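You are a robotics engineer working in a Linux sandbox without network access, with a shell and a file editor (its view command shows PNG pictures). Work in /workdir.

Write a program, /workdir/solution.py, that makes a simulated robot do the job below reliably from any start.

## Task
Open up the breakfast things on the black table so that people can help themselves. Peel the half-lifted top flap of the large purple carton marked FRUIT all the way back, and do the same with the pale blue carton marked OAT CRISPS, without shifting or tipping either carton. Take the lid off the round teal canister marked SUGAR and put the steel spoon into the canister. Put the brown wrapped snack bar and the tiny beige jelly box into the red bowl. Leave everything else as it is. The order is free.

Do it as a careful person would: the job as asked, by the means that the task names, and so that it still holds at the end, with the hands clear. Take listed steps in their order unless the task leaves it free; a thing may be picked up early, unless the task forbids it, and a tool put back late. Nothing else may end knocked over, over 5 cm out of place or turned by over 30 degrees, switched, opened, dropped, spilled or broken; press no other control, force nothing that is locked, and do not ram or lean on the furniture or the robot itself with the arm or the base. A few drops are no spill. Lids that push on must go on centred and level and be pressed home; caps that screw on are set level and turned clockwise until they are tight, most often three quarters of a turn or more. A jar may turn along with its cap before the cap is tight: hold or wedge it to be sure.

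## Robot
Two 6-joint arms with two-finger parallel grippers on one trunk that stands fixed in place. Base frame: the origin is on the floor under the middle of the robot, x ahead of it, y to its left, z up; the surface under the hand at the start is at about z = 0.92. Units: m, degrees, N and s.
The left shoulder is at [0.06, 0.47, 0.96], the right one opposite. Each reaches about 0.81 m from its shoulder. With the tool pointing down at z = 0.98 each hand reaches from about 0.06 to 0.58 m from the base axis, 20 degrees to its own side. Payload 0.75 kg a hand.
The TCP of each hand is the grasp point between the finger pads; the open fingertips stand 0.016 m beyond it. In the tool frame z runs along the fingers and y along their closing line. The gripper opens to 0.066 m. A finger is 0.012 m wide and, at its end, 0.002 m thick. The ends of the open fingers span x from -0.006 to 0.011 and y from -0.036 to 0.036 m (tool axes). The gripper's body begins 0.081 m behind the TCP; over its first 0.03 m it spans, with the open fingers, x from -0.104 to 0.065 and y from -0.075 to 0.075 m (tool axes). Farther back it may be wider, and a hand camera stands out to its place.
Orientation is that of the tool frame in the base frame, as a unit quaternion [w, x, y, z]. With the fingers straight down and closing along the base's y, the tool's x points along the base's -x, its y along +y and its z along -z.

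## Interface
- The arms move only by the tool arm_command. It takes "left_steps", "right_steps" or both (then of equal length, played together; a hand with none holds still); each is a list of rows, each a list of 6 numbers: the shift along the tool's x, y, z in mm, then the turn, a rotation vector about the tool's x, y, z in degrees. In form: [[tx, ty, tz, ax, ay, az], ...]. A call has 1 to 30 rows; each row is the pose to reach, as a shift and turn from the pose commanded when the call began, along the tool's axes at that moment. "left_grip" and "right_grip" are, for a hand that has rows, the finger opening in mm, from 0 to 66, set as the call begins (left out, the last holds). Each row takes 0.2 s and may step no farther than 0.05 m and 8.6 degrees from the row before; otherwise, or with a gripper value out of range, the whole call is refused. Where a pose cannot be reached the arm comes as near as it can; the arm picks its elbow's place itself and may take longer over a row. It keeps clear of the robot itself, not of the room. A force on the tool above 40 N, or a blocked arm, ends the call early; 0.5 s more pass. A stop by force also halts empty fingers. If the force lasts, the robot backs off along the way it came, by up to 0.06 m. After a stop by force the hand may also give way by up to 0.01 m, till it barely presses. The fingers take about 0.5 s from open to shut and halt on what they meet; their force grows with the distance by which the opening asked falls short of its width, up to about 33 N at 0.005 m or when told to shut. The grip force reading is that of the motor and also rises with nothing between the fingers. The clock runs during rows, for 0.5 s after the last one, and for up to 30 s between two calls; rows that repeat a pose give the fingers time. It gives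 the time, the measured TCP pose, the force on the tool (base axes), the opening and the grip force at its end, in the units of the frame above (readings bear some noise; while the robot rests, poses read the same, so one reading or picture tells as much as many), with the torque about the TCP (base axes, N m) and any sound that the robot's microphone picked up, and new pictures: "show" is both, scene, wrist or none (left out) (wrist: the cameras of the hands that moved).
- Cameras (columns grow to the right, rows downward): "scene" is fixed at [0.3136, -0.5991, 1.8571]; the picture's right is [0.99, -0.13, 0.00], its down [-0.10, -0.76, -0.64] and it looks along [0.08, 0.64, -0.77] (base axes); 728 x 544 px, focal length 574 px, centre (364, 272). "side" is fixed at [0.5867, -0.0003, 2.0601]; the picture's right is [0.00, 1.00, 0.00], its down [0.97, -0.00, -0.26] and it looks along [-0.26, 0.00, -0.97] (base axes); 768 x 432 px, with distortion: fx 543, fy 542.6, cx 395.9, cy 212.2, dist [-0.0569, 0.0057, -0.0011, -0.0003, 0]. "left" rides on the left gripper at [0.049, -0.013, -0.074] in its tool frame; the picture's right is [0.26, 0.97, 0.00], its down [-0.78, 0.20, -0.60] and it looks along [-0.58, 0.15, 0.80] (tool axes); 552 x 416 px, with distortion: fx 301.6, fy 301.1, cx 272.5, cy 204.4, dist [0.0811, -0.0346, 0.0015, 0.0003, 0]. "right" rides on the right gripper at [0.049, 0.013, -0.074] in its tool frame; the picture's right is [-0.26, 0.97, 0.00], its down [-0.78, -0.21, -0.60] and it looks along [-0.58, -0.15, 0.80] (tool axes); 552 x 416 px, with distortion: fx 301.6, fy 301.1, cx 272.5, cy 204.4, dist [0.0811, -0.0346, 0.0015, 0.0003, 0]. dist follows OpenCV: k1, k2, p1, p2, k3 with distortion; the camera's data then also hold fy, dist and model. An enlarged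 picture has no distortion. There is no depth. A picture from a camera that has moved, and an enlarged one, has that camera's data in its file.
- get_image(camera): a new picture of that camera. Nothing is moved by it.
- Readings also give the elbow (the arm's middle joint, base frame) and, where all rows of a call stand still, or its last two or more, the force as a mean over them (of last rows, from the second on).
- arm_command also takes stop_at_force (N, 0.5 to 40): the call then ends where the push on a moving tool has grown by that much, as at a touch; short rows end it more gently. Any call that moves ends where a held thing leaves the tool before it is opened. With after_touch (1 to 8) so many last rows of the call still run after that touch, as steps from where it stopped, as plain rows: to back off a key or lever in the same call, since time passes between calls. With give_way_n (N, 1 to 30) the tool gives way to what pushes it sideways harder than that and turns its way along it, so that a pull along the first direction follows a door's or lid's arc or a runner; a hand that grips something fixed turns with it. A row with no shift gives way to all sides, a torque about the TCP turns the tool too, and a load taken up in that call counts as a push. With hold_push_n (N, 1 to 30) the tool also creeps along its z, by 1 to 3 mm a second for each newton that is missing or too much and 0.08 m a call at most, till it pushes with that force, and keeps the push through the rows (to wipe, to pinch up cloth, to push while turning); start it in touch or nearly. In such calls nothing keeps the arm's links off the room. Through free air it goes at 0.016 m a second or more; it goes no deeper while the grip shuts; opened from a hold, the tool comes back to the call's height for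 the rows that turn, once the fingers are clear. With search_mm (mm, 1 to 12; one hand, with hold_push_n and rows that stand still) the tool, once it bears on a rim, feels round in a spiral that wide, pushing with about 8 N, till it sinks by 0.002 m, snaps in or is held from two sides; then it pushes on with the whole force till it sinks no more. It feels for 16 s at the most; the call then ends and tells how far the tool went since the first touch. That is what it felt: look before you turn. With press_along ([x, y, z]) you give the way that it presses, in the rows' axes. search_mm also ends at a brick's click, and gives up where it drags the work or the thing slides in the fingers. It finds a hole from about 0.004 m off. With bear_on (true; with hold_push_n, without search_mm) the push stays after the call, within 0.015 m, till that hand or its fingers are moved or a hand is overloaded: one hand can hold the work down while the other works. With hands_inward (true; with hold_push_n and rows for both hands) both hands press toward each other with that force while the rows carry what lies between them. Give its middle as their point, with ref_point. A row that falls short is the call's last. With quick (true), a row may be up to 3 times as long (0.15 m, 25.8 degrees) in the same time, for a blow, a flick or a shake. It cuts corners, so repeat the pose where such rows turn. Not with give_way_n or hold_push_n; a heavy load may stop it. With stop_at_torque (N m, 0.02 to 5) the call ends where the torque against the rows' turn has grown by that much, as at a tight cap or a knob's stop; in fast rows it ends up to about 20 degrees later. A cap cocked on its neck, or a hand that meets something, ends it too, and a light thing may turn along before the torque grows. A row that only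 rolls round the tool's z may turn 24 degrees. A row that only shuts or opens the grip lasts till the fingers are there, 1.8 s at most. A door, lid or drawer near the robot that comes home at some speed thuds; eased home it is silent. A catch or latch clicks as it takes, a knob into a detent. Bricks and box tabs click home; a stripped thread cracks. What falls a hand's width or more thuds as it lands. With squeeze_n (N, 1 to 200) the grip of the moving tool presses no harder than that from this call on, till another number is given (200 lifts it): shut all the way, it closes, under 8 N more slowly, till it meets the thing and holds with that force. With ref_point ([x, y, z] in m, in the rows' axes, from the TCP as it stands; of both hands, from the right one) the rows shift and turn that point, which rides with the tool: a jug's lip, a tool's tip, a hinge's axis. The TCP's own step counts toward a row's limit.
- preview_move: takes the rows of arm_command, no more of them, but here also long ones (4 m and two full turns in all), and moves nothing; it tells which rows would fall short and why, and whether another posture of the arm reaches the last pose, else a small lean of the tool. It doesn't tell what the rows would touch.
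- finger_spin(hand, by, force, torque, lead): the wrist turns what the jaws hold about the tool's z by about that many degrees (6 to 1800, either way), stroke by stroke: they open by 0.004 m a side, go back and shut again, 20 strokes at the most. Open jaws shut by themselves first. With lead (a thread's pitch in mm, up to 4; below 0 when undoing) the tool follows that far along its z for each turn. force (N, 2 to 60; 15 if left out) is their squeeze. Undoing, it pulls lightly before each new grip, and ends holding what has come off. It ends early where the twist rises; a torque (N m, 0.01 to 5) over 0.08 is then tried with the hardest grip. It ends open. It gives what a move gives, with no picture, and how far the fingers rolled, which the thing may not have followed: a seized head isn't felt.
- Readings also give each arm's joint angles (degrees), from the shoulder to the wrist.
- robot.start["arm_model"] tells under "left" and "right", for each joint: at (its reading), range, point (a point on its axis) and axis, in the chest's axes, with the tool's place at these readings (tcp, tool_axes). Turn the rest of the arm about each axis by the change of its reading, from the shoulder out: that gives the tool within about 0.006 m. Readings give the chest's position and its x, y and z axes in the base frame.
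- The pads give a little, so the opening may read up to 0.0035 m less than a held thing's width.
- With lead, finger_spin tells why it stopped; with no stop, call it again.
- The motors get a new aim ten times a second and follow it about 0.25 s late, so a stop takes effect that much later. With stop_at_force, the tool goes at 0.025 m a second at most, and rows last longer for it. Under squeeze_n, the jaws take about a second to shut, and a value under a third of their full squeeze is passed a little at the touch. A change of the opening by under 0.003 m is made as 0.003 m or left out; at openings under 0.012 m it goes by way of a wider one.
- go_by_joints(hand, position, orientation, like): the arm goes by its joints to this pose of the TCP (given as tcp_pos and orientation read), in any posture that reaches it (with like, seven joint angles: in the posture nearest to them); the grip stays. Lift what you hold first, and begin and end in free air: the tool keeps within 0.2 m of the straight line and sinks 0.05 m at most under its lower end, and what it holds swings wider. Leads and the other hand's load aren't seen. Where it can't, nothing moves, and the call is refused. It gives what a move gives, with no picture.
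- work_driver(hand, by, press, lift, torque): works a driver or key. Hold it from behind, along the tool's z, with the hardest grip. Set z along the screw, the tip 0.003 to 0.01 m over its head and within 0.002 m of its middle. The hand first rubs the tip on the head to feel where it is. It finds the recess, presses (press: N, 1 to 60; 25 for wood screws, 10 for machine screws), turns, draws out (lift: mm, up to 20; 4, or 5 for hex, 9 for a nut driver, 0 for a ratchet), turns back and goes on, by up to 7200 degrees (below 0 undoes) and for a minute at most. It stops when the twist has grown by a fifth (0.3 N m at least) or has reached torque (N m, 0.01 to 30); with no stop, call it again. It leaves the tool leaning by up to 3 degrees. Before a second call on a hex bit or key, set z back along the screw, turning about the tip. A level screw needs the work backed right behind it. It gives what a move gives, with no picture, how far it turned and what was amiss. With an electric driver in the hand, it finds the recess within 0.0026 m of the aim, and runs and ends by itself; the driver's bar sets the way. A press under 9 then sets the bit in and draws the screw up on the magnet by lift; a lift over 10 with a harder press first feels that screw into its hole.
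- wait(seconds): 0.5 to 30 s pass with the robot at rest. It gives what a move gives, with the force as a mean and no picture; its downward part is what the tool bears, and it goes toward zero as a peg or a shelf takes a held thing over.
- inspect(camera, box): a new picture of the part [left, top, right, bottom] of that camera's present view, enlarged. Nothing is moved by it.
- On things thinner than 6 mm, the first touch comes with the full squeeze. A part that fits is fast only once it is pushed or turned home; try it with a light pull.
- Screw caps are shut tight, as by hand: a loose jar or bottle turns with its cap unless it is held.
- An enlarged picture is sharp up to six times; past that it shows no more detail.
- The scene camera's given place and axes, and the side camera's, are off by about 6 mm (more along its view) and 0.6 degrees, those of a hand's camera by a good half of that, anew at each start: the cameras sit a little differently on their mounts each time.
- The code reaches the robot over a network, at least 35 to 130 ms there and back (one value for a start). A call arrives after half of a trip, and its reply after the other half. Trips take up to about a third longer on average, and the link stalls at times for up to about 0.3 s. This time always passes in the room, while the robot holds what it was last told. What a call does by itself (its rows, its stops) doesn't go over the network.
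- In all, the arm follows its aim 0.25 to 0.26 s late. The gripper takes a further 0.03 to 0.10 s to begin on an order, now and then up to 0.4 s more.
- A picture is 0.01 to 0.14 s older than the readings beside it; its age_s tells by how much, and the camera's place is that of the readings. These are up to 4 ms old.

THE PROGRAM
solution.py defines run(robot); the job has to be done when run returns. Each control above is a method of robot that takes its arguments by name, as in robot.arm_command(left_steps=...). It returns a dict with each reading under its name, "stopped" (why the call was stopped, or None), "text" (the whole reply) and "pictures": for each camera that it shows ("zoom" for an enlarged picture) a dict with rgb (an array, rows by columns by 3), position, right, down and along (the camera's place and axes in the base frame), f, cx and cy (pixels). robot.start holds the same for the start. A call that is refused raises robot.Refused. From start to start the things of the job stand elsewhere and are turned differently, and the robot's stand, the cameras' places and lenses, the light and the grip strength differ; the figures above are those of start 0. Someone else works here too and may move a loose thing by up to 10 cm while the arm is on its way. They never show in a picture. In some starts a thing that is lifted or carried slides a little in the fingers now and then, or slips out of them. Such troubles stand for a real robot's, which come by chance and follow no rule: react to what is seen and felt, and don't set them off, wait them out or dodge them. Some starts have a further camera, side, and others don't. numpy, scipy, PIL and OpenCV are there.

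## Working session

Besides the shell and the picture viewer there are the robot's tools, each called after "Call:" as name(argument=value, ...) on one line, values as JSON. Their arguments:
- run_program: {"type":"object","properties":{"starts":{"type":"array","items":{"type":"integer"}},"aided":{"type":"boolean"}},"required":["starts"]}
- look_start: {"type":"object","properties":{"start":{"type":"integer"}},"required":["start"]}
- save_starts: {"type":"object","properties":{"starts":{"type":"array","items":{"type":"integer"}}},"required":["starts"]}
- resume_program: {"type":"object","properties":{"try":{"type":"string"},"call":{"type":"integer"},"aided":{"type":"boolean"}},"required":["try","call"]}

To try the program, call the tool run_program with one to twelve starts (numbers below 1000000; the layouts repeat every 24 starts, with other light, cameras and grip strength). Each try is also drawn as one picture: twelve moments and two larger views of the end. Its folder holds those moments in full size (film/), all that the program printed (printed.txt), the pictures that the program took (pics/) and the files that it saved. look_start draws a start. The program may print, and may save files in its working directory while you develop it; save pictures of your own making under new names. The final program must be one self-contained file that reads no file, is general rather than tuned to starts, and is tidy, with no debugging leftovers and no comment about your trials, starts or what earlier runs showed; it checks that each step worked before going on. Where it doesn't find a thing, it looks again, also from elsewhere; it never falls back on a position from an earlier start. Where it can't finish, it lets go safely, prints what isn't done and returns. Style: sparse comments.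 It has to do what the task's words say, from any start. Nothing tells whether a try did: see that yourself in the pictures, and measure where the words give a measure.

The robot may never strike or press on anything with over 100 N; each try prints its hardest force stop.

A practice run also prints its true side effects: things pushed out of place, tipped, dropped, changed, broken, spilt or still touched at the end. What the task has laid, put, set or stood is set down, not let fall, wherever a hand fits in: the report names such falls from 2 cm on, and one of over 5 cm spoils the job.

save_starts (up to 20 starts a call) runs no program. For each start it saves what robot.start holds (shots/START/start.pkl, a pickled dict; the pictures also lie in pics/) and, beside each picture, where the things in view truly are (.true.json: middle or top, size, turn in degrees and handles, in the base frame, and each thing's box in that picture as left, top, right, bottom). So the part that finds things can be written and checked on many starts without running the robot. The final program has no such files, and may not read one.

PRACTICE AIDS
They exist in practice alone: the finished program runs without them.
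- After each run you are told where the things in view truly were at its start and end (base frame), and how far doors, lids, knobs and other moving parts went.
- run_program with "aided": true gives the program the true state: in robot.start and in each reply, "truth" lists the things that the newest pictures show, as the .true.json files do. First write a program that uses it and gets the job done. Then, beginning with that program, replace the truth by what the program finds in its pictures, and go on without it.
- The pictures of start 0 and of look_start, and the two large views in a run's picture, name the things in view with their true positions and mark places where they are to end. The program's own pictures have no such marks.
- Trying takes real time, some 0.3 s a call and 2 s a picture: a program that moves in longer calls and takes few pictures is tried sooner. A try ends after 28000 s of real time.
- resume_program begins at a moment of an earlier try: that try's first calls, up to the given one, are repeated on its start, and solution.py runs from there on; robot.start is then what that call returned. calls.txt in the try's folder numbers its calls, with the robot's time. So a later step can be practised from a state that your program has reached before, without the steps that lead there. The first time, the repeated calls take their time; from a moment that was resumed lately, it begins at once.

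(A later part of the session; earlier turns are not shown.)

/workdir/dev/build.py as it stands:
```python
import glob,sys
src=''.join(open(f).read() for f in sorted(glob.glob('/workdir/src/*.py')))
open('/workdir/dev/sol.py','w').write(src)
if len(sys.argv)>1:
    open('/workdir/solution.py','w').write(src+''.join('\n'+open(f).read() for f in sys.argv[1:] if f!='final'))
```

Call:
run_program(starts=[100,101,102,103,104,105,106,107,108,109,110,111])

```text
start 100: the program ran to its end; ended at 397 s after 355 calls; force stops 0; side effects: none; picture: runs/028_start100/film.png
truly, at the start (base frame, m): pastry box flap middle [0.552, 0.202, 1.13], turned to 39.6 degrees (shut 0.0, open 170.0); oat cereal box flap middle [0.552, -0.048, 1.135], turned to 39.8 degrees (shut 0.0, open 170.0); canister middle [0.371, 0.13, 0.987], turned -159.0 degrees; spoon middle [0.351, 0.26, 0.929], turned 11.0 degrees; snack bar middle [0.295, -0.18, 0.931], turned 99.0 degrees; bowl middle [0.431, -0.075, 0.946], turned 4.0 degrees; jelly box middle [0.38, -0.25, 0.945], turned -80.0 degrees; sponge middle [0.57, -0.495, 0.936]; pastry pack middle [0.539, 0.256, 0.994], turned -90.0 degrees; lid middle [0.371, 0.13, 1.063], turned -159.0 degrees; raisin box middle [0.347, -0.788, 0.987], turned 0.0 degrees; camera power brick middle [0.595, 0.385, 0.935], turned -90.0 degrees; pastry box middle [0.55, 0.202, 1.015], turned -90.0 degrees; shortbread box middle [0.583, -0.675, 0.957], turned -87.0 degrees; can of soup middle [0.478, -0.79, 0.975], turned -70.0 degrees; right table drawer middle [0.425, -0.58, 0.781], slid to 0.0 (shut 0.0, open 0.33)
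truly, at the end (base frame, m): pastry box flap middle [0.606, 0.202, 1.117], turned to 170.0 degrees (shut 0.0, open 170.0); oat cereal box flap middle [0.603, -0.048, 1.124], turned to 169.9 degrees (shut 0.0, open 170.0); canister middle [0.371, 0.13, 0.987], turned -158.0 degrees; spoon middle [0.384, 0.115, 1.008], turned 135.0 degrees; snack bar middle [0.429, -0.08, 0.96], turned 44.0 degrees; bowl middle [0.431, -0.075, 0.946], turned 4.0 degrees; jelly box middle [0.41, -0.054, 0.964], turned -136.0 degrees; lid middle [0.359, 0.381, 0.942], turned -139.0 degrees; sponge middle [0.57, -0.495, 0.936]; pastry pack middle [0.538, 0.256, 0.994], turned -90.0 degrees; raisin box middle [0.347, -0.788, 0.987], turned 0.0 degrees; pastry pack middle [0.561, 0.256, 0.994], turned -90.0 degrees; camera power brick middle [0.595, 0.385, 0.935], turned -90.0 degrees; pastry box middle [0.549, 0.202, 1.015], turned -90.0 degrees; shortbread box middle [0.583, -0.675, 0.957], turned -87.0 degrees; can of soup middle [0.478, -0.79, 0.975], turned -70.0 degrees
truly, parts that move: pastry box flap turns from 0 (shut) to 170 (open) degrees: 39.6 at the start, 39.6 to 170 on the way, 170 at the end; oat cereal box flap turns from 0 (shut) to 170 (open) degrees: 39.8 at the start, 39.8 to 169.9 on the way, 169.9 at the end; right table drawer slides from 0 (shut) to 330 (open) mm: 0 at the start, 0 to 0 on the way, 0 at the end; left table drawer slides from 0 (shut) to 330 (open) mm: 0 at the start, 0 to 0 on the way, 0 at the end
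All done.

start 101: the program ran to its end; ended at 428 s after 362 calls; force stops 0; side effects: none; picture: runs/028_start101/film.png
truly, at the start (base frame, m): pastry box flap middle [0.552, 0.049, 1.13], turned to 39.6 degrees (shut 0.0, open 170.0); oat cereal box flap middle [0.552, -0.201, 1.135], turned to 39.8 degrees (shut 0.0, open 170.0); canister middle [0.43, 0.032, 0.987], turned -65.0 degrees; spoon middle [0.413, 0.188, 0.929], turned -171.0 degrees; snack bar middle [0.366, -0.323, 0.931], turned -177.0 degrees; bowl middle [0.406, -0.2, 0.946], turned -180.0 degrees; jelly box middle [0.388, -0.404, 0.945], turned 47.0 degrees; raisin box middle [0.347, -0.688, 0.987], turned 0.0 degrees; can of soup middle [0.478, -0.69, 0.975], turned -70.0 degrees; sponge middle [0.57, -0.395, 0.936]; shortbread box middle [0.583, -0.575, 0.957], turned -87.0 degrees; camera power brick middle [0.595, 0.485, 0.935], turned -90.0 degrees; rice cake box middle [0.365, -0.816, 1.005], turned -96.0 degrees; oat cereal box middle [0.55, -0.201, 1.019], turned -90.0 degrees; right table drawer middle [0.425, -0.48, 0.781], slid to 0.0 (shut 0.0, open 0.33); camera mains cord middle [0.416, 0.574, 0.761]
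truly, at the end (base frame, m): pastry box flap middle [0.607, 0.049, 1.117], turned to 169.8 degrees (shut 0.0, open 170.0); oat cereal box flap middle [0.602, -0.201, 1.126], turned to 166.9 degrees (shut 0.0, open 170.0); canister middle [0.43, 0.031, 0.987], turned -65.0 degrees; spoon middle [0.44, 0.011, 1.009], turned 121.0 degrees; snack bar middle [0.41, -0.208, 0.963], turned -133.0 degrees; bowl middle [0.406, -0.201, 0.946], turned -179.0 degrees; jelly box middle [0.389, -0.187, 0.953], turned 49.0 degrees; lid middle [0.367, 0.31, 0.942], turned -25.0 degrees; raisin box middle [0.347, -0.688, 0.987], turned 0.0 degrees; can of soup middle [0.478, -0.69, 0.975], turned -70.0 degrees; sponge middle [0.57, -0.395, 0.936]; shortbread box middle [0.583, -0.575, 0.957], turned -87.0 degrees; camera power brick middle [0.595, 0.485, 0.935], turned -90.0 degrees; rice cake box middle [0.365, -0.816, 1.005], turned -96.0 degrees; oat cereal box middle [0.55, -0.201, 1.019], turned -90.0 degrees; right table drawer middle [0.425, -0.48, 0.781], slid to 0.0 (shut 0.0, open 0.33)
truly, parts that move: pastry box flap turns from 0 (shut) to 170 (open) degrees: 39.6 at the start, 39.6 to 169.8 on the way, 169.8 at the end; oat cereal box flap turns from 0 (shut) to 170 (open) degrees: 39.8 at the start, 39.8 to 166.9 on the way, 166.9 at the end; right table drawer slides from 0 (shut) to 330 (open) mm: 0 at the start, 0 to 0 on the way, 0 at the end; left table drawer slides from 0 (shut) to 330 (open) mm: 0 at the start, 0 to 0 on the way, 0 at the end
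Setback: the jelly has moved
All done.

start 102: the program ran to its end; ended at 419 s after 355 calls; force stops 0; side effects: none; picture: runs/028_start102/film.png
truly, at the start (base frame, m): pastry box flap middle [0.602, 0.112, 1.13], turned to 39.6 degrees (shut 0.0, open 170.0); oat cereal box flap middle [0.602, -0.138, 1.135], turned to 39.8 degrees (shut 0.0, open 170.0); canister middle [0.393, 0.056, 0.987], turned -163.0 degrees; spoon middle [0.4, 0.245, 0.929], turned -5.0 degrees; snack bar middle [0.422, -0.39, 0.931], turned -94.0 degrees; bowl middle [0.432, -0.122, 0.946], turned -75.0 degrees; jelly box middle [0.418, -0.27, 0.945], turned 13.0 degrees; raisin box middle [0.397, -0.688, 0.987], turned 0.0 degrees; can of soup middle [0.528, -0.69, 0.975], turned -70.0 degrees; rice cake box middle [0.415, -0.816, 1.005], turned -96.0 degrees; sponge middle [0.62, -0.395, 0.936]; shortbread box middle [0.633, -0.575, 0.957], turned -87.0 degrees; camera power brick middle [0.645, 0.485, 0.935], turned -90.0 degrees; right table drawer middle [0.475, -0.48, 0.781], slid to 0.0 (shut 0.0, open 0.33); lid middle [0.393, 0.056, 1.063], turned -163.0 degrees; camera mains cord middle [0.466, 0.574, 0.761]
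truly, at the end (base frame, m): pastry box flap middle [0.656, 0.112, 1.117], turned to 170.0 degrees (shut 0.0, open 170.0); oat cereal box flap middle [0.652, -0.138, 1.124], turned to 170.0 degrees (shut 0.0, open 170.0); canister middle [0.394, 0.056, 0.987], turned -164.0 degrees; spoon middle [0.409, 0.042, 1.009], turned 137.0 degrees; snack bar middle [0.432, -0.118, 0.962], turned -137.0 degrees; bowl middle [0.433, -0.121, 0.946], turned -74.0 degrees; jelly box middle [0.455, -0.144, 0.952], turned 42.0 degrees; raisin box middle [0.397, -0.688, 0.987], turned 0.0 degrees; lid middle [0.538, 0.349, 0.942], turned -123.0 degrees; can of soup middle [0.528, -0.69, 0.975], turned -70.0 degrees; rice cake box middle [0.415, -0.816, 1.005], turned -96.0 degrees; sponge middle [0.62, -0.395, 0.936]; shortbread box middle [0.633, -0.575, 0.957], turned -87.0 degrees; right table drawer middle [0.475, -0.48, 0.781], slid to 0.0 (shut 0.0, open 0.33)
truly, parts that move: pastry box flap turns from 0 (shut) to 170 (open) degrees: 39.6 at the start, 39.6 to 170 on the way, 170 at the end; oat cereal box flap turns from 0 (shut) to 170 (open) degrees: 39.8 at the start, 39.8 to 170 on the way, 170 at the end; right table drawer slides from 0 (shut) to 330 (open) mm: 0 at the start, 0 to 0 on the way, 0 at the end; left table drawer slides from 0 (shut) to 330 (open) mm: 0 at the start, 0 to 0 on the way, 0 at the end
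All done.

start 103: the program ran to its end; ended at 431 s after 352 calls; force stops 0; side effects: none; picture: runs/028_start103/film.png
truly, at the start (base frame, m): pastry box flap middle [0.587, 0.08, 1.13], turned to 39.6 degrees (shut 0.0, open 170.0); oat cereal box flap middle [0.587, -0.17, 1.135], turned to 39.8 degrees (shut 0.0, open 170.0); canister middle [0.346, 0.02, 0.987], turned -109.0 degrees; spoon middle [0.425, 0.13, 0.929], turned 0.0 degrees; snack bar middle [0.339, -0.364, 0.931], turned 74.0 degrees; bowl middle [0.455, -0.159, 0.946], turned 98.0 degrees; jelly box middle [0.461, -0.39, 0.945], turned -2.0 degrees; sponge middle [0.57, -0.495, 0.936]; raisin box middle [0.347, -0.788, 0.987], turned 0.0 degrees; camera power brick middle [0.595, 0.385, 0.935], turned -90.0 degrees; shortbread box middle [0.583, -0.675, 0.957], turned -87.0 degrees; can of soup middle [0.478, -0.79, 0.975], turned -70.0 degrees; right table drawer middle [0.425, -0.58, 0.781], slid to 0.0 (shut 0.0, open 0.33); camera mains cord middle [0.416, 0.474, 0.761]; oat cereal box middle [0.585, -0.17, 1.019], turned -90.0 degrees
truly, at the end (base frame, m): pastry box flap middle [0.641, 0.08, 1.118], turned to 169.1 degrees (shut 0.0, open 170.0); oat cereal box flap middle [0.638, -0.171, 1.124], turned to 170.0 degrees (shut 0.0, open 170.0); canister middle [0.347, 0.02, 0.987], turned -108.0 degrees; spoon middle [0.359, 0.002, 1.009], turned 133.0 degrees; snack bar middle [0.456, -0.158, 0.961], turned 60.0 degrees; bowl middle [0.455, -0.159, 0.946], turned 98.0 degrees; jelly box middle [0.429, -0.143, 0.965], turned 59.0 degrees; lid middle [0.372, 0.254, 0.942], turned -88.0 degrees; sponge middle [0.57, -0.495, 0.936]; raisin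 box middle [0.347, -0.788, 0.987], turned 0.0 degrees; camera power brick middle [0.595, 0.385, 0.935], turned -90.0 degrees; shortbread box middle [0.583, -0.675, 0.957], turned -87.0 degrees; can of soup middle [0.478, -0.79, 0.975], turned -70.0 degrees; camera mains cord middle [0.416, 0.474, 0.761]; right table drawer middle [0.425, -0.58, 0.781], slid to 0.0 (shut 0.0, open 0.33); oat cereal box middle [0.586, -0.17, 1.019], turned -90.0 degrees
truly, parts that move: pastry box flap turns from 0 (shut) to 170 (open) degrees: 39.6 at the start, 39.6 to 169.1 on the way, 169.1 at the end; oat cereal box flap turns from 0 (shut) to 170 (open) degrees: 39.8 at the start, 39.8 to 170 on the way, 170 at the end; right table drawer slides from 0 (shut) to 330 (open) mm: 0 at the start, 0 to 0 on the way, 0 at the end; left table drawer slides from 0 (shut) to 330 (open) mm: 0 at the start, 0 to 0 on the way, 0 at the end
All done.

start 104: the program ran to its end; ended at 468 s after 394 calls; force stops 0; side effects: none; picture: runs/028_start104/film.png
truly, at the start (base frame, m): pastry box flap middle [0.552, 0.064, 1.13], turned to 39.6 degrees (shut 0.0, open 170.0); oat cereal box flap middle [0.552, -0.186, 1.135], turned to 39.8 degrees (shut 0.0, open 170.0); canister middle [0.435, 0.001, 0.987], turned 7.0 degrees; spoon middle [0.353, 0.143, 0.929], turned -179.0 degrees; snack bar middle [0.38, -0.296, 0.931], turned 0.0 degrees; bowl middle [0.352, -0.185, 0.946], turned 7.0 degrees; jelly box middle [0.41, -0.389, 0.945], turned 82.0 degrees; raisin box middle [0.347, -0.688, 0.987], turned 0.0 degrees; can of soup middle [0.478, -0.69, 0.975], turned -70.0 degrees; sponge middle [0.57, -0.395, 0.936]; shortbread box middle [0.583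, -0.575, 0.957], turned -87.0 degrees; camera power brick middle [0.595, 0.485, 0.935], turned -90.0 degrees; rice cake box middle [0.365, -0.816, 1.005], turned -96.0 degrees; right table drawer middle [0.425, -0.48, 0.781], slid to 0.0 (shut 0.0, open 0.33); oat cereal box middle [0.55, -0.186, 1.019], turned -90.0 degrees; camera mains cord middle [0.416, 0.574, 0.761]
truly, at the end (base frame, m): pastry box flap middle [0.606, 0.064, 1.118], turned to 168.4 degrees (shut 0.0, open 170.0); oat cereal box flap middle [0.602, -0.186, 1.124], turned to 169.1 degrees (shut 0.0, open 170.0); canister middle [0.435, 0.001, 0.987], turned 7.0 degrees; spoon middle [0.45, -0.024, 1.014], turned 152.0 degrees; snack bar middle [0.407, -0.151, 0.962], turned -135.0 degrees; bowl middle [0.406, -0.151, 0.946], turned 6.0 degrees; jelly box middle [0.383, -0.13, 0.964], turned 45.0 degrees; raisin box middle [0.347, -0.688, 0.987], turned 0.0 degrees; lid middle [0.37, 0.273, 0.942], turned 27.0 degrees; can of soup middle [0.478, -0.69, 0.975], turned -70.0 degrees; sponge middle [0.57, -0.395, 0.936]; shortbread box middle [0.583, -0.575, 0.957], turned -87.0 degrees; camera power brick middle [0.595, 0.485, 0.935], turned -90.0 degrees; rice cake box middle [0.365, -0.816, 1.005], turned -96.0 degrees; right table drawer middle [0.425, -0.48, 0.781], slid to 0.0 (shut 0.0, open 0.33); oat cereal box middle [0.55, -0.186, 1.019], turned -90.0 degrees
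truly, parts that move: pastry box flap turns from 0 (shut) to 170 (open) degrees: 39.6 at the start, 39.6 to 168.4 on the way, 168.4 at the end; oat cereal box flap turns from 0 (shut) to 170 (open) degrees: 39.8 at the start, 39.8 to 169.1 on the way, 169.1 at the end; right table drawer slides from 0 (shut) to 330 (open) mm: 0 at the start, 0 to 0 on the way, 0 at the end; left table drawer slides from 0 (shut) to 330 (open) mm: 0 at the start, 0 to 0 on the way, 0 at the end
Setback: the bowl has moved
Setback: the left arm stopped in row 5 (left hand): the held thing left the tool; the commanded pose is now the measured one
All done.

start 105: the program ran to its end; ended at 415 s after 351 calls; force stops 0; side effects: none; picture: runs/028_start105/film.png
truly, at the start (base frame, m): pastry box flap middle [0.552, 0.171, 1.13], turned to 39.6 degrees (shut 0.0, open 170.0); oat cereal box flap middle [0.552, -0.079, 1.135], turned to 39.8 degrees (shut 0.0, open 170.0); canister middle [0.364, 0.1, 0.987], turned -11.0 degrees; spoon middle [0.41, 0.3, 0.929], turned 143.0 degrees; snack bar middle [0.357, -0.251, 0.931], turned -155.0 degrees; bowl middle [0.409, -0.095, 0.946], turned -7.0 degrees; jelly box middle [0.469, -0.328, 0.945], turned 109.0 degrees; raisin box middle [0.347, -0.588, 0.987], turned 0.0 degrees; can of soup middle [0.478, -0.59, 0.975], turned -70.0 degrees; rice cake box middle [0.365, -0.716, 1.005], turned -96.0 degrees; shortbread box middle [0.583, -0.475, 0.957], turned -87.0 degrees; camera power brick middle [0.595, 0.585, 0.935], turned -90.0 degrees; sponge middle [0.57, -0.295, 0.936]; lid middle [0.364, 0.1, 1.063], turned -11.0 degrees; can of vegetables middle [0.52, -0.725, 0.961], turned -90.0 degrees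; right table drawer middle [0.425, -0.38, 0.781], slid to 0.0 (shut 0.0, open 0.33)
truly, at the end (base frame, m): pastry box flap middle [0.606, 0.171, 1.118], turned to 167.9 degrees (shut 0.0, open 170.0); oat cereal box flap middle [0.603, -0.079, 1.124], turned to 170.0 degrees (shut 0.0, open 170.0); canister middle [0.364, 0.1, 0.987], turned -11.0 degrees; spoon middle [0.387, 0.099, 1.01], turned 180.0 degrees; snack bar middle [0.406, -0.094, 0.963], turned -136.0 degrees; bowl middle [0.408, -0.095, 0.946], turned -7.0 degrees; jelly box middle [0.428, -0.118, 0.952], turned 41.0 degrees; raisin box middle [0.347, -0.588, 0.987], turned 0.0 degrees; can of soup middle [0.478, -0.59, 0.975], turned -70.0 degrees; rice cake box middle [0.365, -0.716, 1.005], turned -96.0 degrees; lid middle [0.497, 0.396, 0.942], turned 49.0 degrees; shortbread box middle [0.583, -0.475, 0.957], turned -87.0 degrees; pastry pack middle [0.539, 0.225, 0.994], turned -90.0 degrees; camera power brick middle [0.595, 0.585, 0.935], turned -90.0 degrees; sponge middle [0.57, -0.295, 0.936]; can of vegetables middle [0.52, -0.725, 0.961], turned -90.0 degrees
truly, parts that move: pastry box flap turns from 0 (shut) to 170 (open) degrees: 39.6 at the start, 39.6 to 167.9 on the way, 167.9 at the end; oat cereal box flap turns from 0 (shut) to 170 (open) degrees: 39.8 at the start, 39.8 to 170 on the way, 170 at the end; right table drawer slides from 0 (shut) to 330 (open) mm: 0 at the start, 0 to 0 on the way, 0 at the end; left table drawer slides from 0 (shut) to 330 (open) mm: 0 at the start, 0 to 0 on the way, 0 at the end
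All done.

start 106: the program ran to its end; ended at 456 s after 360 calls; force stops 0; side effects: none; picture: runs/028_start106/film.png
truly, at the start (base frame, m): pastry box flap middle [0.552, 0.099, 1.13], turned to 39.6 degrees (shut 0.0, open 170.0); oat cereal box flap middle [0.552, -0.151, 1.135], turned to 39.8 degrees (shut 0.0, open 170.0); canister middle [0.362, 0.041, 0.987], turned 130.0 degrees; spoon middle [0.342, 0.276, 0.929], turned 158.0 degrees; snack bar middle [0.378, -0.337, 0.931], turned -118.0 degrees; bowl middle [0.362, -0.144, 0.946], turned 98.0 degrees; jelly box middle [0.6, -0.306, 0.945], turned -18.0 degrees; raisin box middle [0.347, -0.688, 0.987], turned 0.0 degrees; can of soup middle [0.478, -0.69, 0.975], turned -70.0 degrees; sponge middle [0.57, -0.395, 0.936]; shortbread box middle [0.583, -0.575, 0.957], turned -87.0 degrees; camera power brick middle [0.595, 0.485, 0.935], turned -90.0 degrees; rice cake box middle [0.365, -0.816, 1.005], turned -96.0 degrees; right table drawer middle [0.425, -0.48, 0.781], slid to 0.0 (shut 0.0, open 0.33); pastry pack middle [0.539, 0.153, 0.994], turned -90.0 degrees; camera mains cord middle [0.416, 0.574, 0.761]
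truly, at the end (base frame, m): pastry box flap middle [0.606, 0.099, 1.117], turned to 170.0 degrees (shut 0.0, open 170.0); oat cereal box flap middle [0.602, -0.151, 1.124], turned to 170.0 degrees (shut 0.0, open 170.0); canister middle [0.362, 0.041, 0.987], turned 130.0 degrees; spoon middle [0.346, 0.022, 1.008], turned 15.0 degrees; snack bar middle [0.364, -0.142, 0.963], turned -135.0 degrees; bowl middle [0.363, -0.144, 0.946], turned 99.0 degrees; jelly box middle [0.385, -0.165, 0.966], turned -135.0 degrees; raisin box middle [0.347, -0.688, 0.987], turned 0.0 degrees; lid middle [0.477, 0.357, 0.942], turned 169.0 degrees; can of soup middle [0.478, -0.69, 0.975], turned -70.0 degrees; sponge middle [0.57, -0.395, 0.936]; shortbread box middle [0.583, -0.575, 0.957], turned -87.0 degrees; camera power brick middle [0.595, 0.485, 0.935], turned -90.0 degrees; rice cake box middle [0.365, -0.816, 1.005], turned -96.0 degrees; right table drawer middle [0.425, -0.48, 0.781], slid to 0.0 (shut 0.0, open 0.33); pastry pack middle [0.539, 0.153, 0.994], turned -90.0 degrees
truly, parts that move: pastry box flap turns from 0 (shut) to 170 (open) degrees: 39.6 at the start, 39.6 to 170 on the way, 170 at the end; oat cereal box flap turns from 0 (shut) to 170 (open) degrees: 39.8 at the start, 39.8 to 170 on the way, 170 at the end; right table drawer slides from 0 (shut) to 330 (open) mm: 0 at the start, 0 to 0 on the way, 0 at the end; left table drawer slides from 0 (shut) to 330 (open) mm: 0 at the start, 0 to 0 on the way, 0 at the end
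All done.

start 107: the program ran to its end; ended at 423 s after 363 calls; force stops 0; side effects: none; picture: runs/028_start107/film.png
truly, at the start (base frame, m): pastry box flap middle [0.602, 0.112, 1.13], turned to 39.6 degrees (shut 0.0, open 170.0); oat cereal box flap middle [0.602, -0.138, 1.135], turned to 39.8 degrees (shut 0.0, open 170.0); canister middle [0.427, 0.024, 0.987], turned 168.0 degrees; spoon middle [0.408, 0.167, 0.929], turned 24.0 degrees; snack bar middle [0.417, -0.289, 0.931], turned -169.0 degrees; bowl middle [0.416, -0.14, 0.946], turned -175.0 degrees; jelly box middle [0.525, -0.355, 0.945], turned -5.0 degrees; sponge middle [0.62, -0.545, 0.936]; raisin box middle [0.397, -0.838, 0.987], turned 0.0 degrees; camera power brick middle [0.645, 0.335, 0.935], turned -90.0 degrees; camera mains cord middle [0.466, 0.424, 0.761]; right table drawer middle [0.475, -0.63, 0.781], slid to 0.0 (shut 0.0, open 0.33)
truly, at the end (base frame, m): pastry box flap middle [0.657, 0.112, 1.117], turned to 170.0 degrees (shut 0.0, open 170.0); oat cereal box flap middle [0.653, -0.138, 1.124], turned to 170.0 degrees (shut 0.0, open 170.0); canister middle [0.427, 0.025, 0.987], turned 168.0 degrees; spoon middle [0.442, 0.009, 1.009], turned 136.0 degrees; snack bar middle [0.417, -0.14, 0.961], turned -136.0 degrees; bowl middle [0.416, -0.14, 0.946], turned -175.0 degrees; jelly box middle [0.395, -0.118, 0.965], turned 44.0 degrees; lid middle [0.407, 0.302, 0.942], turned -152.0 degrees; sponge middle [0.62, -0.545, 0.936]; raisin box middle [0.397, -0.838, 0.987], turned 0.0 degrees; camera power brick middle [0.645, 0.335, 0.935], turned -90.0 degrees; camera mains cord middle [0.466, 0.424, 0.761]
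truly, parts that move: pastry box flap turns from 0 (shut) to 170 (open) degrees: 39.6 at the start, 39.6 to 170 on the way, 170 at the end; oat cereal box flap turns from 0 (shut) to 170 (open) degrees: 39.8 at the start, 39.8 to 170 on the way, 170 at the end; right table drawer slides from 0 (shut) to 330 (open) mm: 0 at the start, 0 to 0 on the way, 0 at the end; left table drawer slides from 0 (shut) to 330 (open) mm: 0 at the start, 0 to 0 on the way, 0 at the end
Setback: the jelly has moved
All done.

start 108: the program ran to its end; ended at 507 s after 452 calls; force stops 0; side effects: none; picture: runs/028_start108/film.png
truly, at the start (base frame, m): pastry box flap middle [0.569, 0.13, 1.13], turned to 39.6 degrees (shut 0.0, open 170.0); oat cereal box flap middle [0.569, -0.12, 1.135], turned to 39.8 degrees (shut 0.0, open 170.0); canister middle [0.369, 0.059, 0.987], turned -79.0 degrees; spoon middle [0.379, 0.319, 0.929], turned -115.0 degrees; snack bar middle [0.382, -0.261, 0.931], turned -106.0 degrees; bowl middle [0.381, -0.096, 0.946], turned 94.0 degrees; jelly box middle [0.49, -0.304, 0.945], turned -10.0 degrees; raisin box middle [0.397, -0.738, 0.987], turned 0.0 degrees; sponge middle [0.62, -0.445, 0.936]; can of soup middle [0.528, -0.74, 0.975], turned -70.0 degrees; camera power brick middle [0.645, 0.435, 0.935], turned -90.0 degrees; shortbread box middle [0.633, -0.625, 0.957], turned -87.0 degrees; right table drawer middle [0.475, -0.53, 0.781], slid to 0.0 (shut 0.0, open 0.33); lid middle [0.369, 0.059, 1.063], turned -79.0 degrees; pastry pack middle [0.578, 0.184, 0.994], turned -90.0 degrees; camera mains cord middle [0.466, 0.524, 0.761]
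truly, at the end (base frame, m): pastry box flap middle [0.623, 0.13, 1.117], turned to 170.0 degrees (shut 0.0, open 170.0); oat cereal box flap middle [0.624, -0.119, 1.124], turned to 170.0 degrees (shut 0.0, open 170.0); canister middle [0.368, 0.059, 0.987], turned -79.0 degrees; spoon middle [0.375, 0.04, 1.008], turned 125.0 degrees; snack bar middle [0.384, -0.092, 0.963], turned -133.0 degrees; bowl middle [0.385, -0.094, 0.946], turned 95.0 degrees; jelly box middle [0.406, -0.115, 0.958], turned 53.0 degrees; raisin box middle [0.397, -0.738, 0.987], turned 0.0 degrees; lid middle [0.528, 0.317, 0.942], turned -39.0 degrees; sponge middle [0.62, -0.445, 0.936]; can of soup middle [0.528, -0.74, 0.975], turned -70.0 degrees; camera power brick middle [0.645, 0.435, 0.935], turned -90.0 degrees; pastry pack middle [0.555, 0.184, 0.994], turned -90.0 degrees; shortbread box middle [0.633, -0.625, 0.957], turned -87.0 degrees; right table drawer middle [0.475, -0.53, 0.781], slid to 0.0 (shut 0.0, open 0.33); pastry pack middle [0.578, 0.184, 0.994], turned -90.0 degrees
truly, parts that move: pastry box flap turns from 0 (shut) to 170 (open) degrees: 39.6 at the start, 39.6 to 170 on the way, 170 at the end; oat cereal box flap turns from 0 (shut) to 170 (open) degrees: 39.8 at the start, 39.8 to 170 on the way, 170 at the end; right table drawer slides from 0 (shut) to 330 (open) mm: 0 at the start, 0 to 0 on the way, 0 at the end; left table drawer slides from 0 (shut) to 330 (open) mm: 0 at the start, 0 to 0 on the way, 0 at the end
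Setback: the left arm stopped in row 6 (left hand): the held thing left the tool; the commanded pose is now the measured one
All done.

start 109: the program ran to its end; ended at 396 s after 351 calls; force stops 0; side effects: none; picture: runs/028_start109/film.png
truly, at the start (base frame, m): pastry box flap middle [0.552, 0.127, 1.13], turned to 39.6 degrees (shut 0.0, open 170.0); oat cereal box flap middle [0.552, -0.123, 1.135], turned to 39.8 degrees (shut 0.0, open 170.0); canister middle [0.334, 0.085, 0.987], turned 7.0 degrees; spoon middle [0.388, 0.254, 0.929], turned 86.0 degrees; snack bar middle [0.339, -0.218, 0.931], turned 15.0 degrees; bowl middle [0.39, -0.093, 0.946], turned -90.0 degrees; jelly box middle [0.45, -0.263, 0.945], turned -94.0 degrees; sponge middle [0.57, -0.495, 0.936]; raisin box middle [0.347, -0.788, 0.987], turned 0.0 degrees; camera power brick middle [0.595, 0.385, 0.935], turned -90.0 degrees; lid middle [0.334, 0.085, 1.063], turned 7.0 degrees; shortbread box middle [0.583, -0.675, 0.957], turned -87.0 degrees; can of soup middle [0.478, -0.79, 0.975], turned -70.0 degrees; pastry pack middle [0.539, 0.181, 0.994], turned -90.0 degrees; right table drawer middle [0.425, -0.58, 0.781], slid to 0.0 (shut 0.0, open 0.33); camera mains cord middle [0.416, 0.474, 0.761]
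truly, at the end (base frame, m): pastry box flap middle [0.606, 0.127, 1.118], turned to 168.8 degrees (shut 0.0, open 170.0); oat cereal box flap middle [0.603, -0.123, 1.124], turned to 169.9 degrees (shut 0.0, open 170.0); canister middle [0.334, 0.085, 0.987], turned 7.0 degrees; spoon middle [0.33, 0.065, 1.009], turned 73.0 degrees; snack bar middle [0.39, -0.091, 0.963], turned 45.0 degrees; bowl middle [0.39, -0.093, 0.946], turned -90.0 degrees; jelly box middle [0.41, -0.113, 0.957], turned -131.0 degrees; lid middle [0.479, 0.304, 0.942], turned 67.0 degrees; sponge middle [0.57, -0.495, 0.936]; raisin box middle [0.347, -0.788, 0.987], turned 0.0 degrees; camera power brick middle [0.595, 0.385, 0.935], turned -90.0 degrees; shortbread box middle [0.583, -0.675, 0.957], turned -87.0 degrees; pastry pack middle [0.539, 0.181, 0.994], turned -90.0 degrees; can of soup middle [0.478, -0.79, 0.975], turned -70.0 degrees; camera mains cord middle [0.416, 0.474, 0.761]; right table drawer middle [0.425, -0.58, 0.781], slid to 0.0 (shut 0.0, open 0.33)
truly, parts that move: pastry box flap turns from 0 (shut) to 170 (open) degrees: 39.6 at the start, 39.6 to 168.8 on the way, 168.8 at the end; oat cereal box flap turns from 0 (shut) to 170 (open) degrees: 39.8 at the start, 39.8 to 169.9 on the way, 169.9 at the end; right table drawer slides from 0 (shut) to 330 (open) mm: 0 at the start, 0 to 0 on the way, 0 at the end; left table drawer slides from 0 (shut) to 330 (open) mm: 0 at the start, 0 to 0 on the way, 0 at the end
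All done.

start 110: the program ran to its end; ended at 846 s after 666 calls; force stops 0; side effects: none; picture: runs/028_start110/film.png
truly, at the start (base frame, m): pastry box flap middle [0.602, 0.103, 1.13], turned to 39.6 degrees (shut 0.0, open 170.0); oat cereal box flap middle [0.602, -0.147, 1.135], turned to 39.8 degrees (shut 0.0, open 170.0); canister middle [0.425, 0.034, 0.987], turned -165.0 degrees; spoon middle [0.458, 0.192, 0.929], turned -40.0 degrees; snack bar middle [0.437, -0.284, 0.931], turned 100.0 degrees; bowl middle [0.44, -0.117, 0.946], turned -90.0 degrees; jelly box middle [0.505, -0.362, 0.945], turned 65.0 degrees; sponge middle [0.62, -0.545, 0.936]; raisin box middle [0.397, -0.838, 0.987], turned 0.0 degrees; camera power brick middle [0.645, 0.335, 0.935], turned -90.0 degrees; camera mains cord middle [0.466, 0.424, 0.761]; right table drawer middle [0.475, -0.63, 0.781], slid to 0.0 (shut 0.0, open 0.33)
truly, at the end (base frame, m): pastry box flap middle [0.657, 0.103, 1.117], turned to 170.0 degrees (shut 0.0, open 170.0); oat cereal box flap middle [0.652, -0.147, 1.124], turned to 170.0 degrees (shut 0.0, open 170.0); canister middle [0.425, 0.034, 0.987], turned -165.0 degrees; spoon middle [0.415, 0.237, 0.929], turned -39.0 degrees; snack bar middle [0.444, -0.122, 0.962], turned 48.0 degrees; bowl middle [0.442, -0.118, 0.946], turned -90.0 degrees; jelly box middle [0.421, -0.099, 0.963], turned 47.0 degrees; lid middle [0.435, 0.335, 0.942], turned -145.0 degrees; sponge middle [0.62, -0.545, 0.936]; raisin box middle [0.397, -0.838, 0.987], turned 0.0 degrees; camera power brick middle [0.645, 0.335, 0.935], turned -90.0 degrees; camera mains cord middle [0.466, 0.424, 0.761]
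truly, parts that move: pastry box flap turns from 0 (shut) to 170 (open) degrees: 39.6 at the start, 39.6 to 170 on the way, 170 at the end; oat cereal box flap turns from 0 (shut) to 170 (open) degrees: 39.8 at the start, 39.8 to 170 on the way, 170 at the end; right table drawer slides from 0 (shut) to 330 (open) mm: 0 at the start, 0 to 0 on the way, 0 at the end; left table drawer slides from 0 (shut) to 330 (open) mm: 0 at the start, 0 to 0 on the way, 0 at the end
Setback: the canister is not in view
Setback: the canister is not in view
Setback: the canister is not in view
Setback: the canister is not in view
Setback: the canister is not in view
Setback: the canister is not in view
Setback: the canister is not in view
Setback: the canister is not in view
Setback: the canister is not in view
Setback: the canister is not in view
Setback: the canister is not in view
Setback: the canister is not in view
Setback: the canister is not in view
Setback: the canister is not in view
Setback: the canister is not in view
Setback: the canister is not in view
Setback: the canister is not in view
Setback: the canister is not in view
Not done: spoon into the canister.

start 111: the program ran to its end; ended at 428 s after 368 calls; force stops 0; side effects: none; picture: runs/028_start111/film.png
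truly, at the start (base frame, m): pastry box flap middle [0.552, 0.142, 1.13], turned to 39.6 degrees (shut 0.0, open 170.0); oat cereal box flap middle [0.552, -0.108, 1.135], turned to 39.8 degrees (shut 0.0, open 170.0); canister middle [0.331, 0.101, 0.987], turned 86.0 degrees; spoon middle [0.405, 0.287, 0.929], turned -170.0 degrees; snack bar middle [0.354, -0.209, 0.931], turned -158.0 degrees; bowl middle [0.394, -0.048, 0.946], turned -88.0 degrees; jelly box middle [0.354, -0.291, 0.945], turned 61.0 degrees; raisin box middle [0.347, -0.688, 0.987], turned 0.0 degrees; can of soup middle [0.478, -0.69, 0.975], turned -70.0 degrees; sponge middle [0.57, -0.395, 0.936]; shortbread box middle [0.583, -0.575, 0.957], turned -87.0 degrees; camera power brick middle [0.595, 0.485, 0.935], turned -90.0 degrees; lid middle [0.331, 0.101, 1.063], turned 86.0 degrees; rice cake box middle [0.365, -0.816, 1.005], turned -96.0 degrees; right table drawer middle [0.425, -0.48, 0.781], slid to 0.0 (shut 0.0, open 0.33); pastry pack middle [0.539, 0.196, 0.994], turned -90.0 degrees
truly, at the end (base frame, m): pastry box flap middle [0.606, 0.142, 1.117], turned to 170.0 degrees (shut 0.0, open 170.0); oat cereal box flap middle [0.602, -0.108, 1.124], turned to 170.0 degrees (shut 0.0, open 170.0); canister middle [0.331, 0.101, 0.987], turned 86.0 degrees; spoon middle [0.352, 0.095, 1.009], turned 163.0 degrees; snack bar middle [0.394, -0.042, 0.962], turned 49.0 degrees; bowl middle [0.396, -0.047, 0.946], turned -89.0 degrees; jelly box middle [0.415, -0.065, 0.958], turned 54.0 degrees; lid middle [0.448, 0.42, 0.942], turned 146.0 degrees; raisin box middle [0.347, -0.688, 0.987], turned 0.0 degrees; can of soup middle [0.478, -0.69, 0.975], turned -70.0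 degrees; sponge middle [0.57, -0.395, 0.936]; shortbread box middle [0.583, -0.575, 0.957], turned -87.0 degrees; camera power brick middle [0.595, 0.485, 0.935], turned -90.0 degrees; rice cake box middle [0.365, -0.816, 1.005], turned -96.0 degrees; pastry pack middle [0.539, 0.196, 0.994], turned -90.0 degrees; right table drawer middle [0.425, -0.48, 0.781], slid to 0.0 (shut 0.0, open 0.33)
truly, parts that move: pastry box flap turns from 0 (shut) to 170 (open) degrees: 39.6 at the start, 39.6 to 170 on the way, 170 at the end; oat cereal box flap turns from 0 (shut) to 170 (open) degrees: 39.8 at the start, 39.8 to 170 on the way, 170 at the end; right table drawer slides from 0 (shut) to 330 (open) mm: 0 at the start, 0 to 0 on the way, 0 at the end; left table drawer slides from 0 (shut) to 330 (open) mm: 0 at the start, 0 to 0 on the way, 0 at the end
Setback: the spoon has moved
All done.
```

```bash
cd /workdir && ls runs/028_start110 | head; ls runs/028_start110/pics | wc -l; ls runs/028_start110/pics | grep png | sed -n 75,130p | tr '\n' ' '; sed -n 300,345p runs/028_start110/calls.txt | tr '\n' ';'
```

```text
calls.txt
film
film.png
pics
printed.txt
solution.py
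518
276_scene.png 277_side.png 310_left.png 311_scene.png 312_side.png 313_scene.png 314_side.png 316_left.png 317_scene.png 318_side.png 320_left.png 321_scene.png 322_side.png 327_left.png 328_scene.png 329_side.png 342_scene.png 343_side.png 347_left.png 348_scene.png 349_side.png 351_scene.png 352_side.png 355_left.png 356_scene.png 357_side.png 360_left.png 361_scene.png 362_side.png 364_scene.png 365_side.png 368_left.png 369_scene.png 370_side.png 373_left.png 374_scene.png 375_side.png 377_scene.png 378_side.png 381_left.png 382_scene.png 383_side.png 386_left.png 387_scene.png 388_side.png 390_scene.png 391_side.png 394_left.png 395_scene.png 396_side.png 399_left.png 400_scene.png 401_side.png 403_scene.png 404_side.png 407_left.png 300 334.7 s get_image;301 336.1 s arm_command;302 337.1 s arm_command;303 338.3 s arm_command;304 339.4 s arm_command;305 340.6 s arm_command;306 341.8 s arm_command;307 342.9 s arm_command;308 344.1 s arm_command;309 345.3 s arm_command;310 347.0 s arm_command;311 348.6 s arm_command;312 350.2 s arm_command;313 350.2 s get_image;314 350.3 s get_image;315 354.9 s arm_command;316 356.5 s arm_command;317 360.4 s arm_command;318 360.5 s get_image;319 360.6 s get_image;320 360.6 s get_image;321 362.5 s arm_command;322 362.6 s get_image;323 362.6 s get_image;324 366.9 s arm_command;325 371.0 s arm_command;326 371.1 s get_image;327 371.2 s get_image;328 371.2 s get_image;329 375.9 s arm_command;330 379.8 s arm_command;331 379.9 s get_image;332 379.9 s get_image;333 380.0 s get_image;334 381.9 s arm_command;335 382.0 s get_image;336 382.0 s get_image;337 386.5 s arm_command;338 390.6 s arm_command;339 390.7 s get_image;340 390.8 s get_image;341 390.8 s get_image;342 395.7 s arm_command;343 399.6 s arm_command;344 399.7 s get_image;345 399.8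 s get_image;
```

View /workdir/runs/028_start110/film.png

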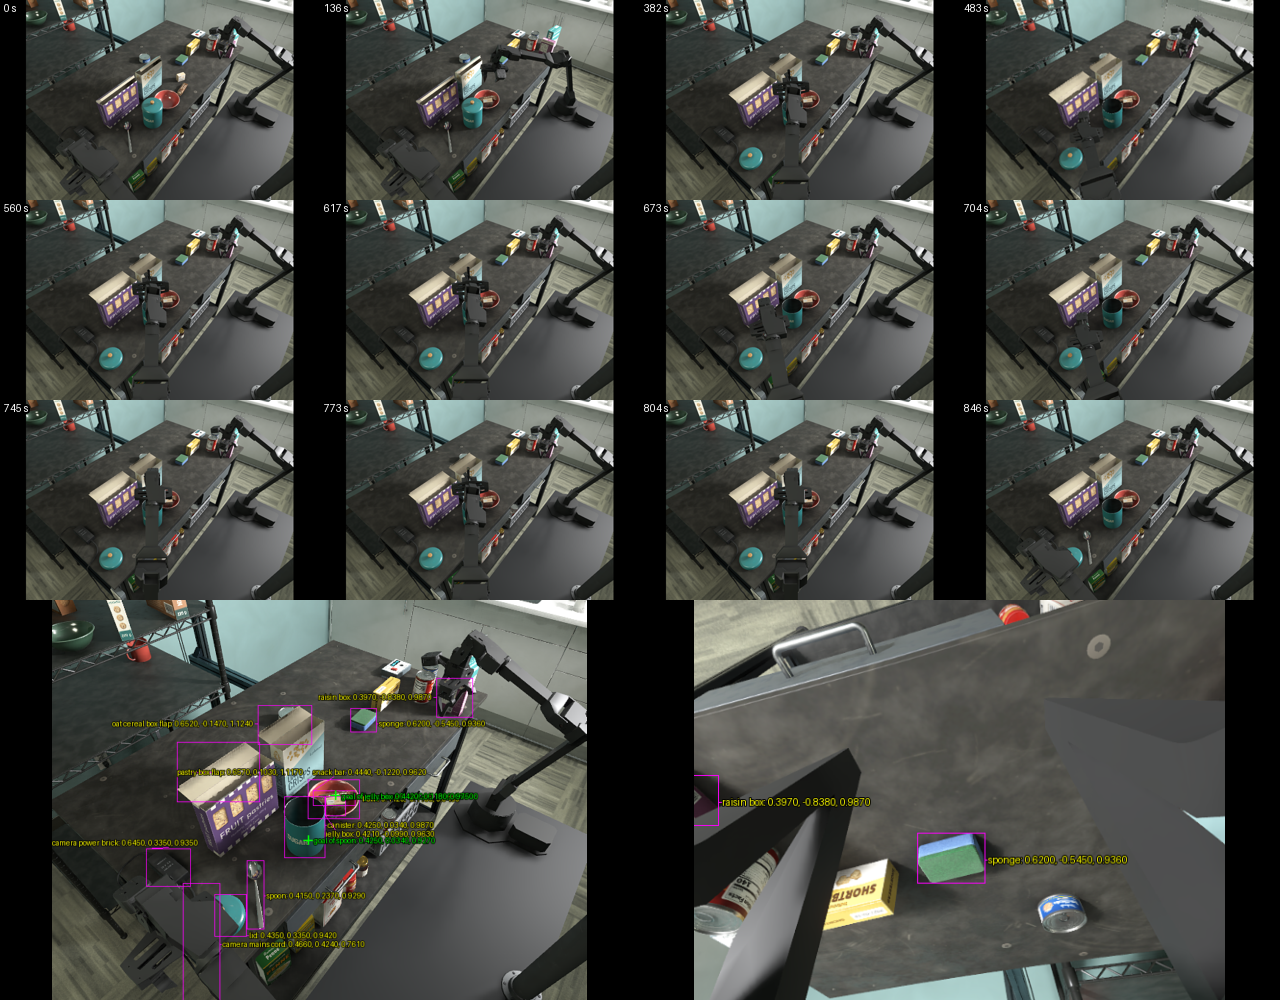

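```bash
cd /workdir && python3 - <<'E'
import cv2,numpy as np
d='runs/028_start110/pics/'
ims=[cv2.imread(d+f+'.png') for f in ('347_left','348_scene','349_side','355_left','360_left','362_side')]
ims=[cv2.resize(i,(552,416)) for i in ims]
cv2.imwrite('view/m.png',np.vstack([np.hstack(ims[:3]),np.hstack(ims[3:])]))
E
cat runs/028_start110/pics/347_left.json | head -c 600
```

```text
{"position": [0.4132, 0.0902, 1.2986], "right": [-0.6036, -0.7474, 0.2776], "down": [-0.747, 0.4086, -0.5245], "along": [0.2785, -0.524, -0.8049], "f": 301.6, "cx": 272.5, "cy": 204.4, "fy": 301.1, "dist": [0.0811, -0.0346, 0.0015, 0.0003, 0], "model": "radial", "age_s": 0.03}
```

View /workdir/view/m.png

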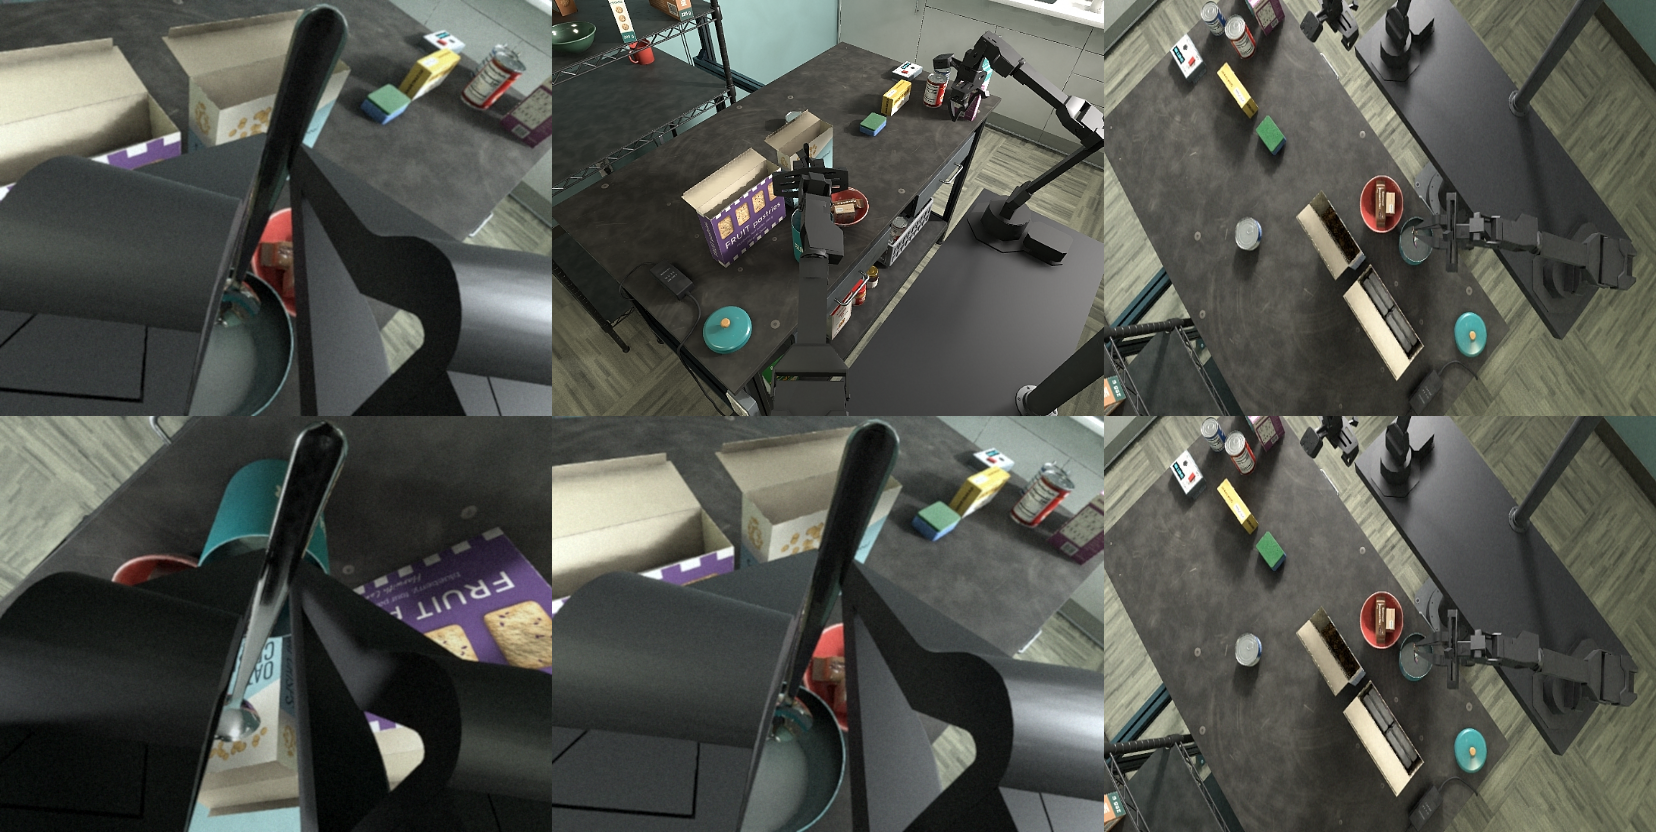

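```bash
cd /workdir && python3 dev/build.py dev/rec.py dev/e9.py; cat dev/e9.py
```

```text
def run(robot):
    Job(dev(robot)).run()
```

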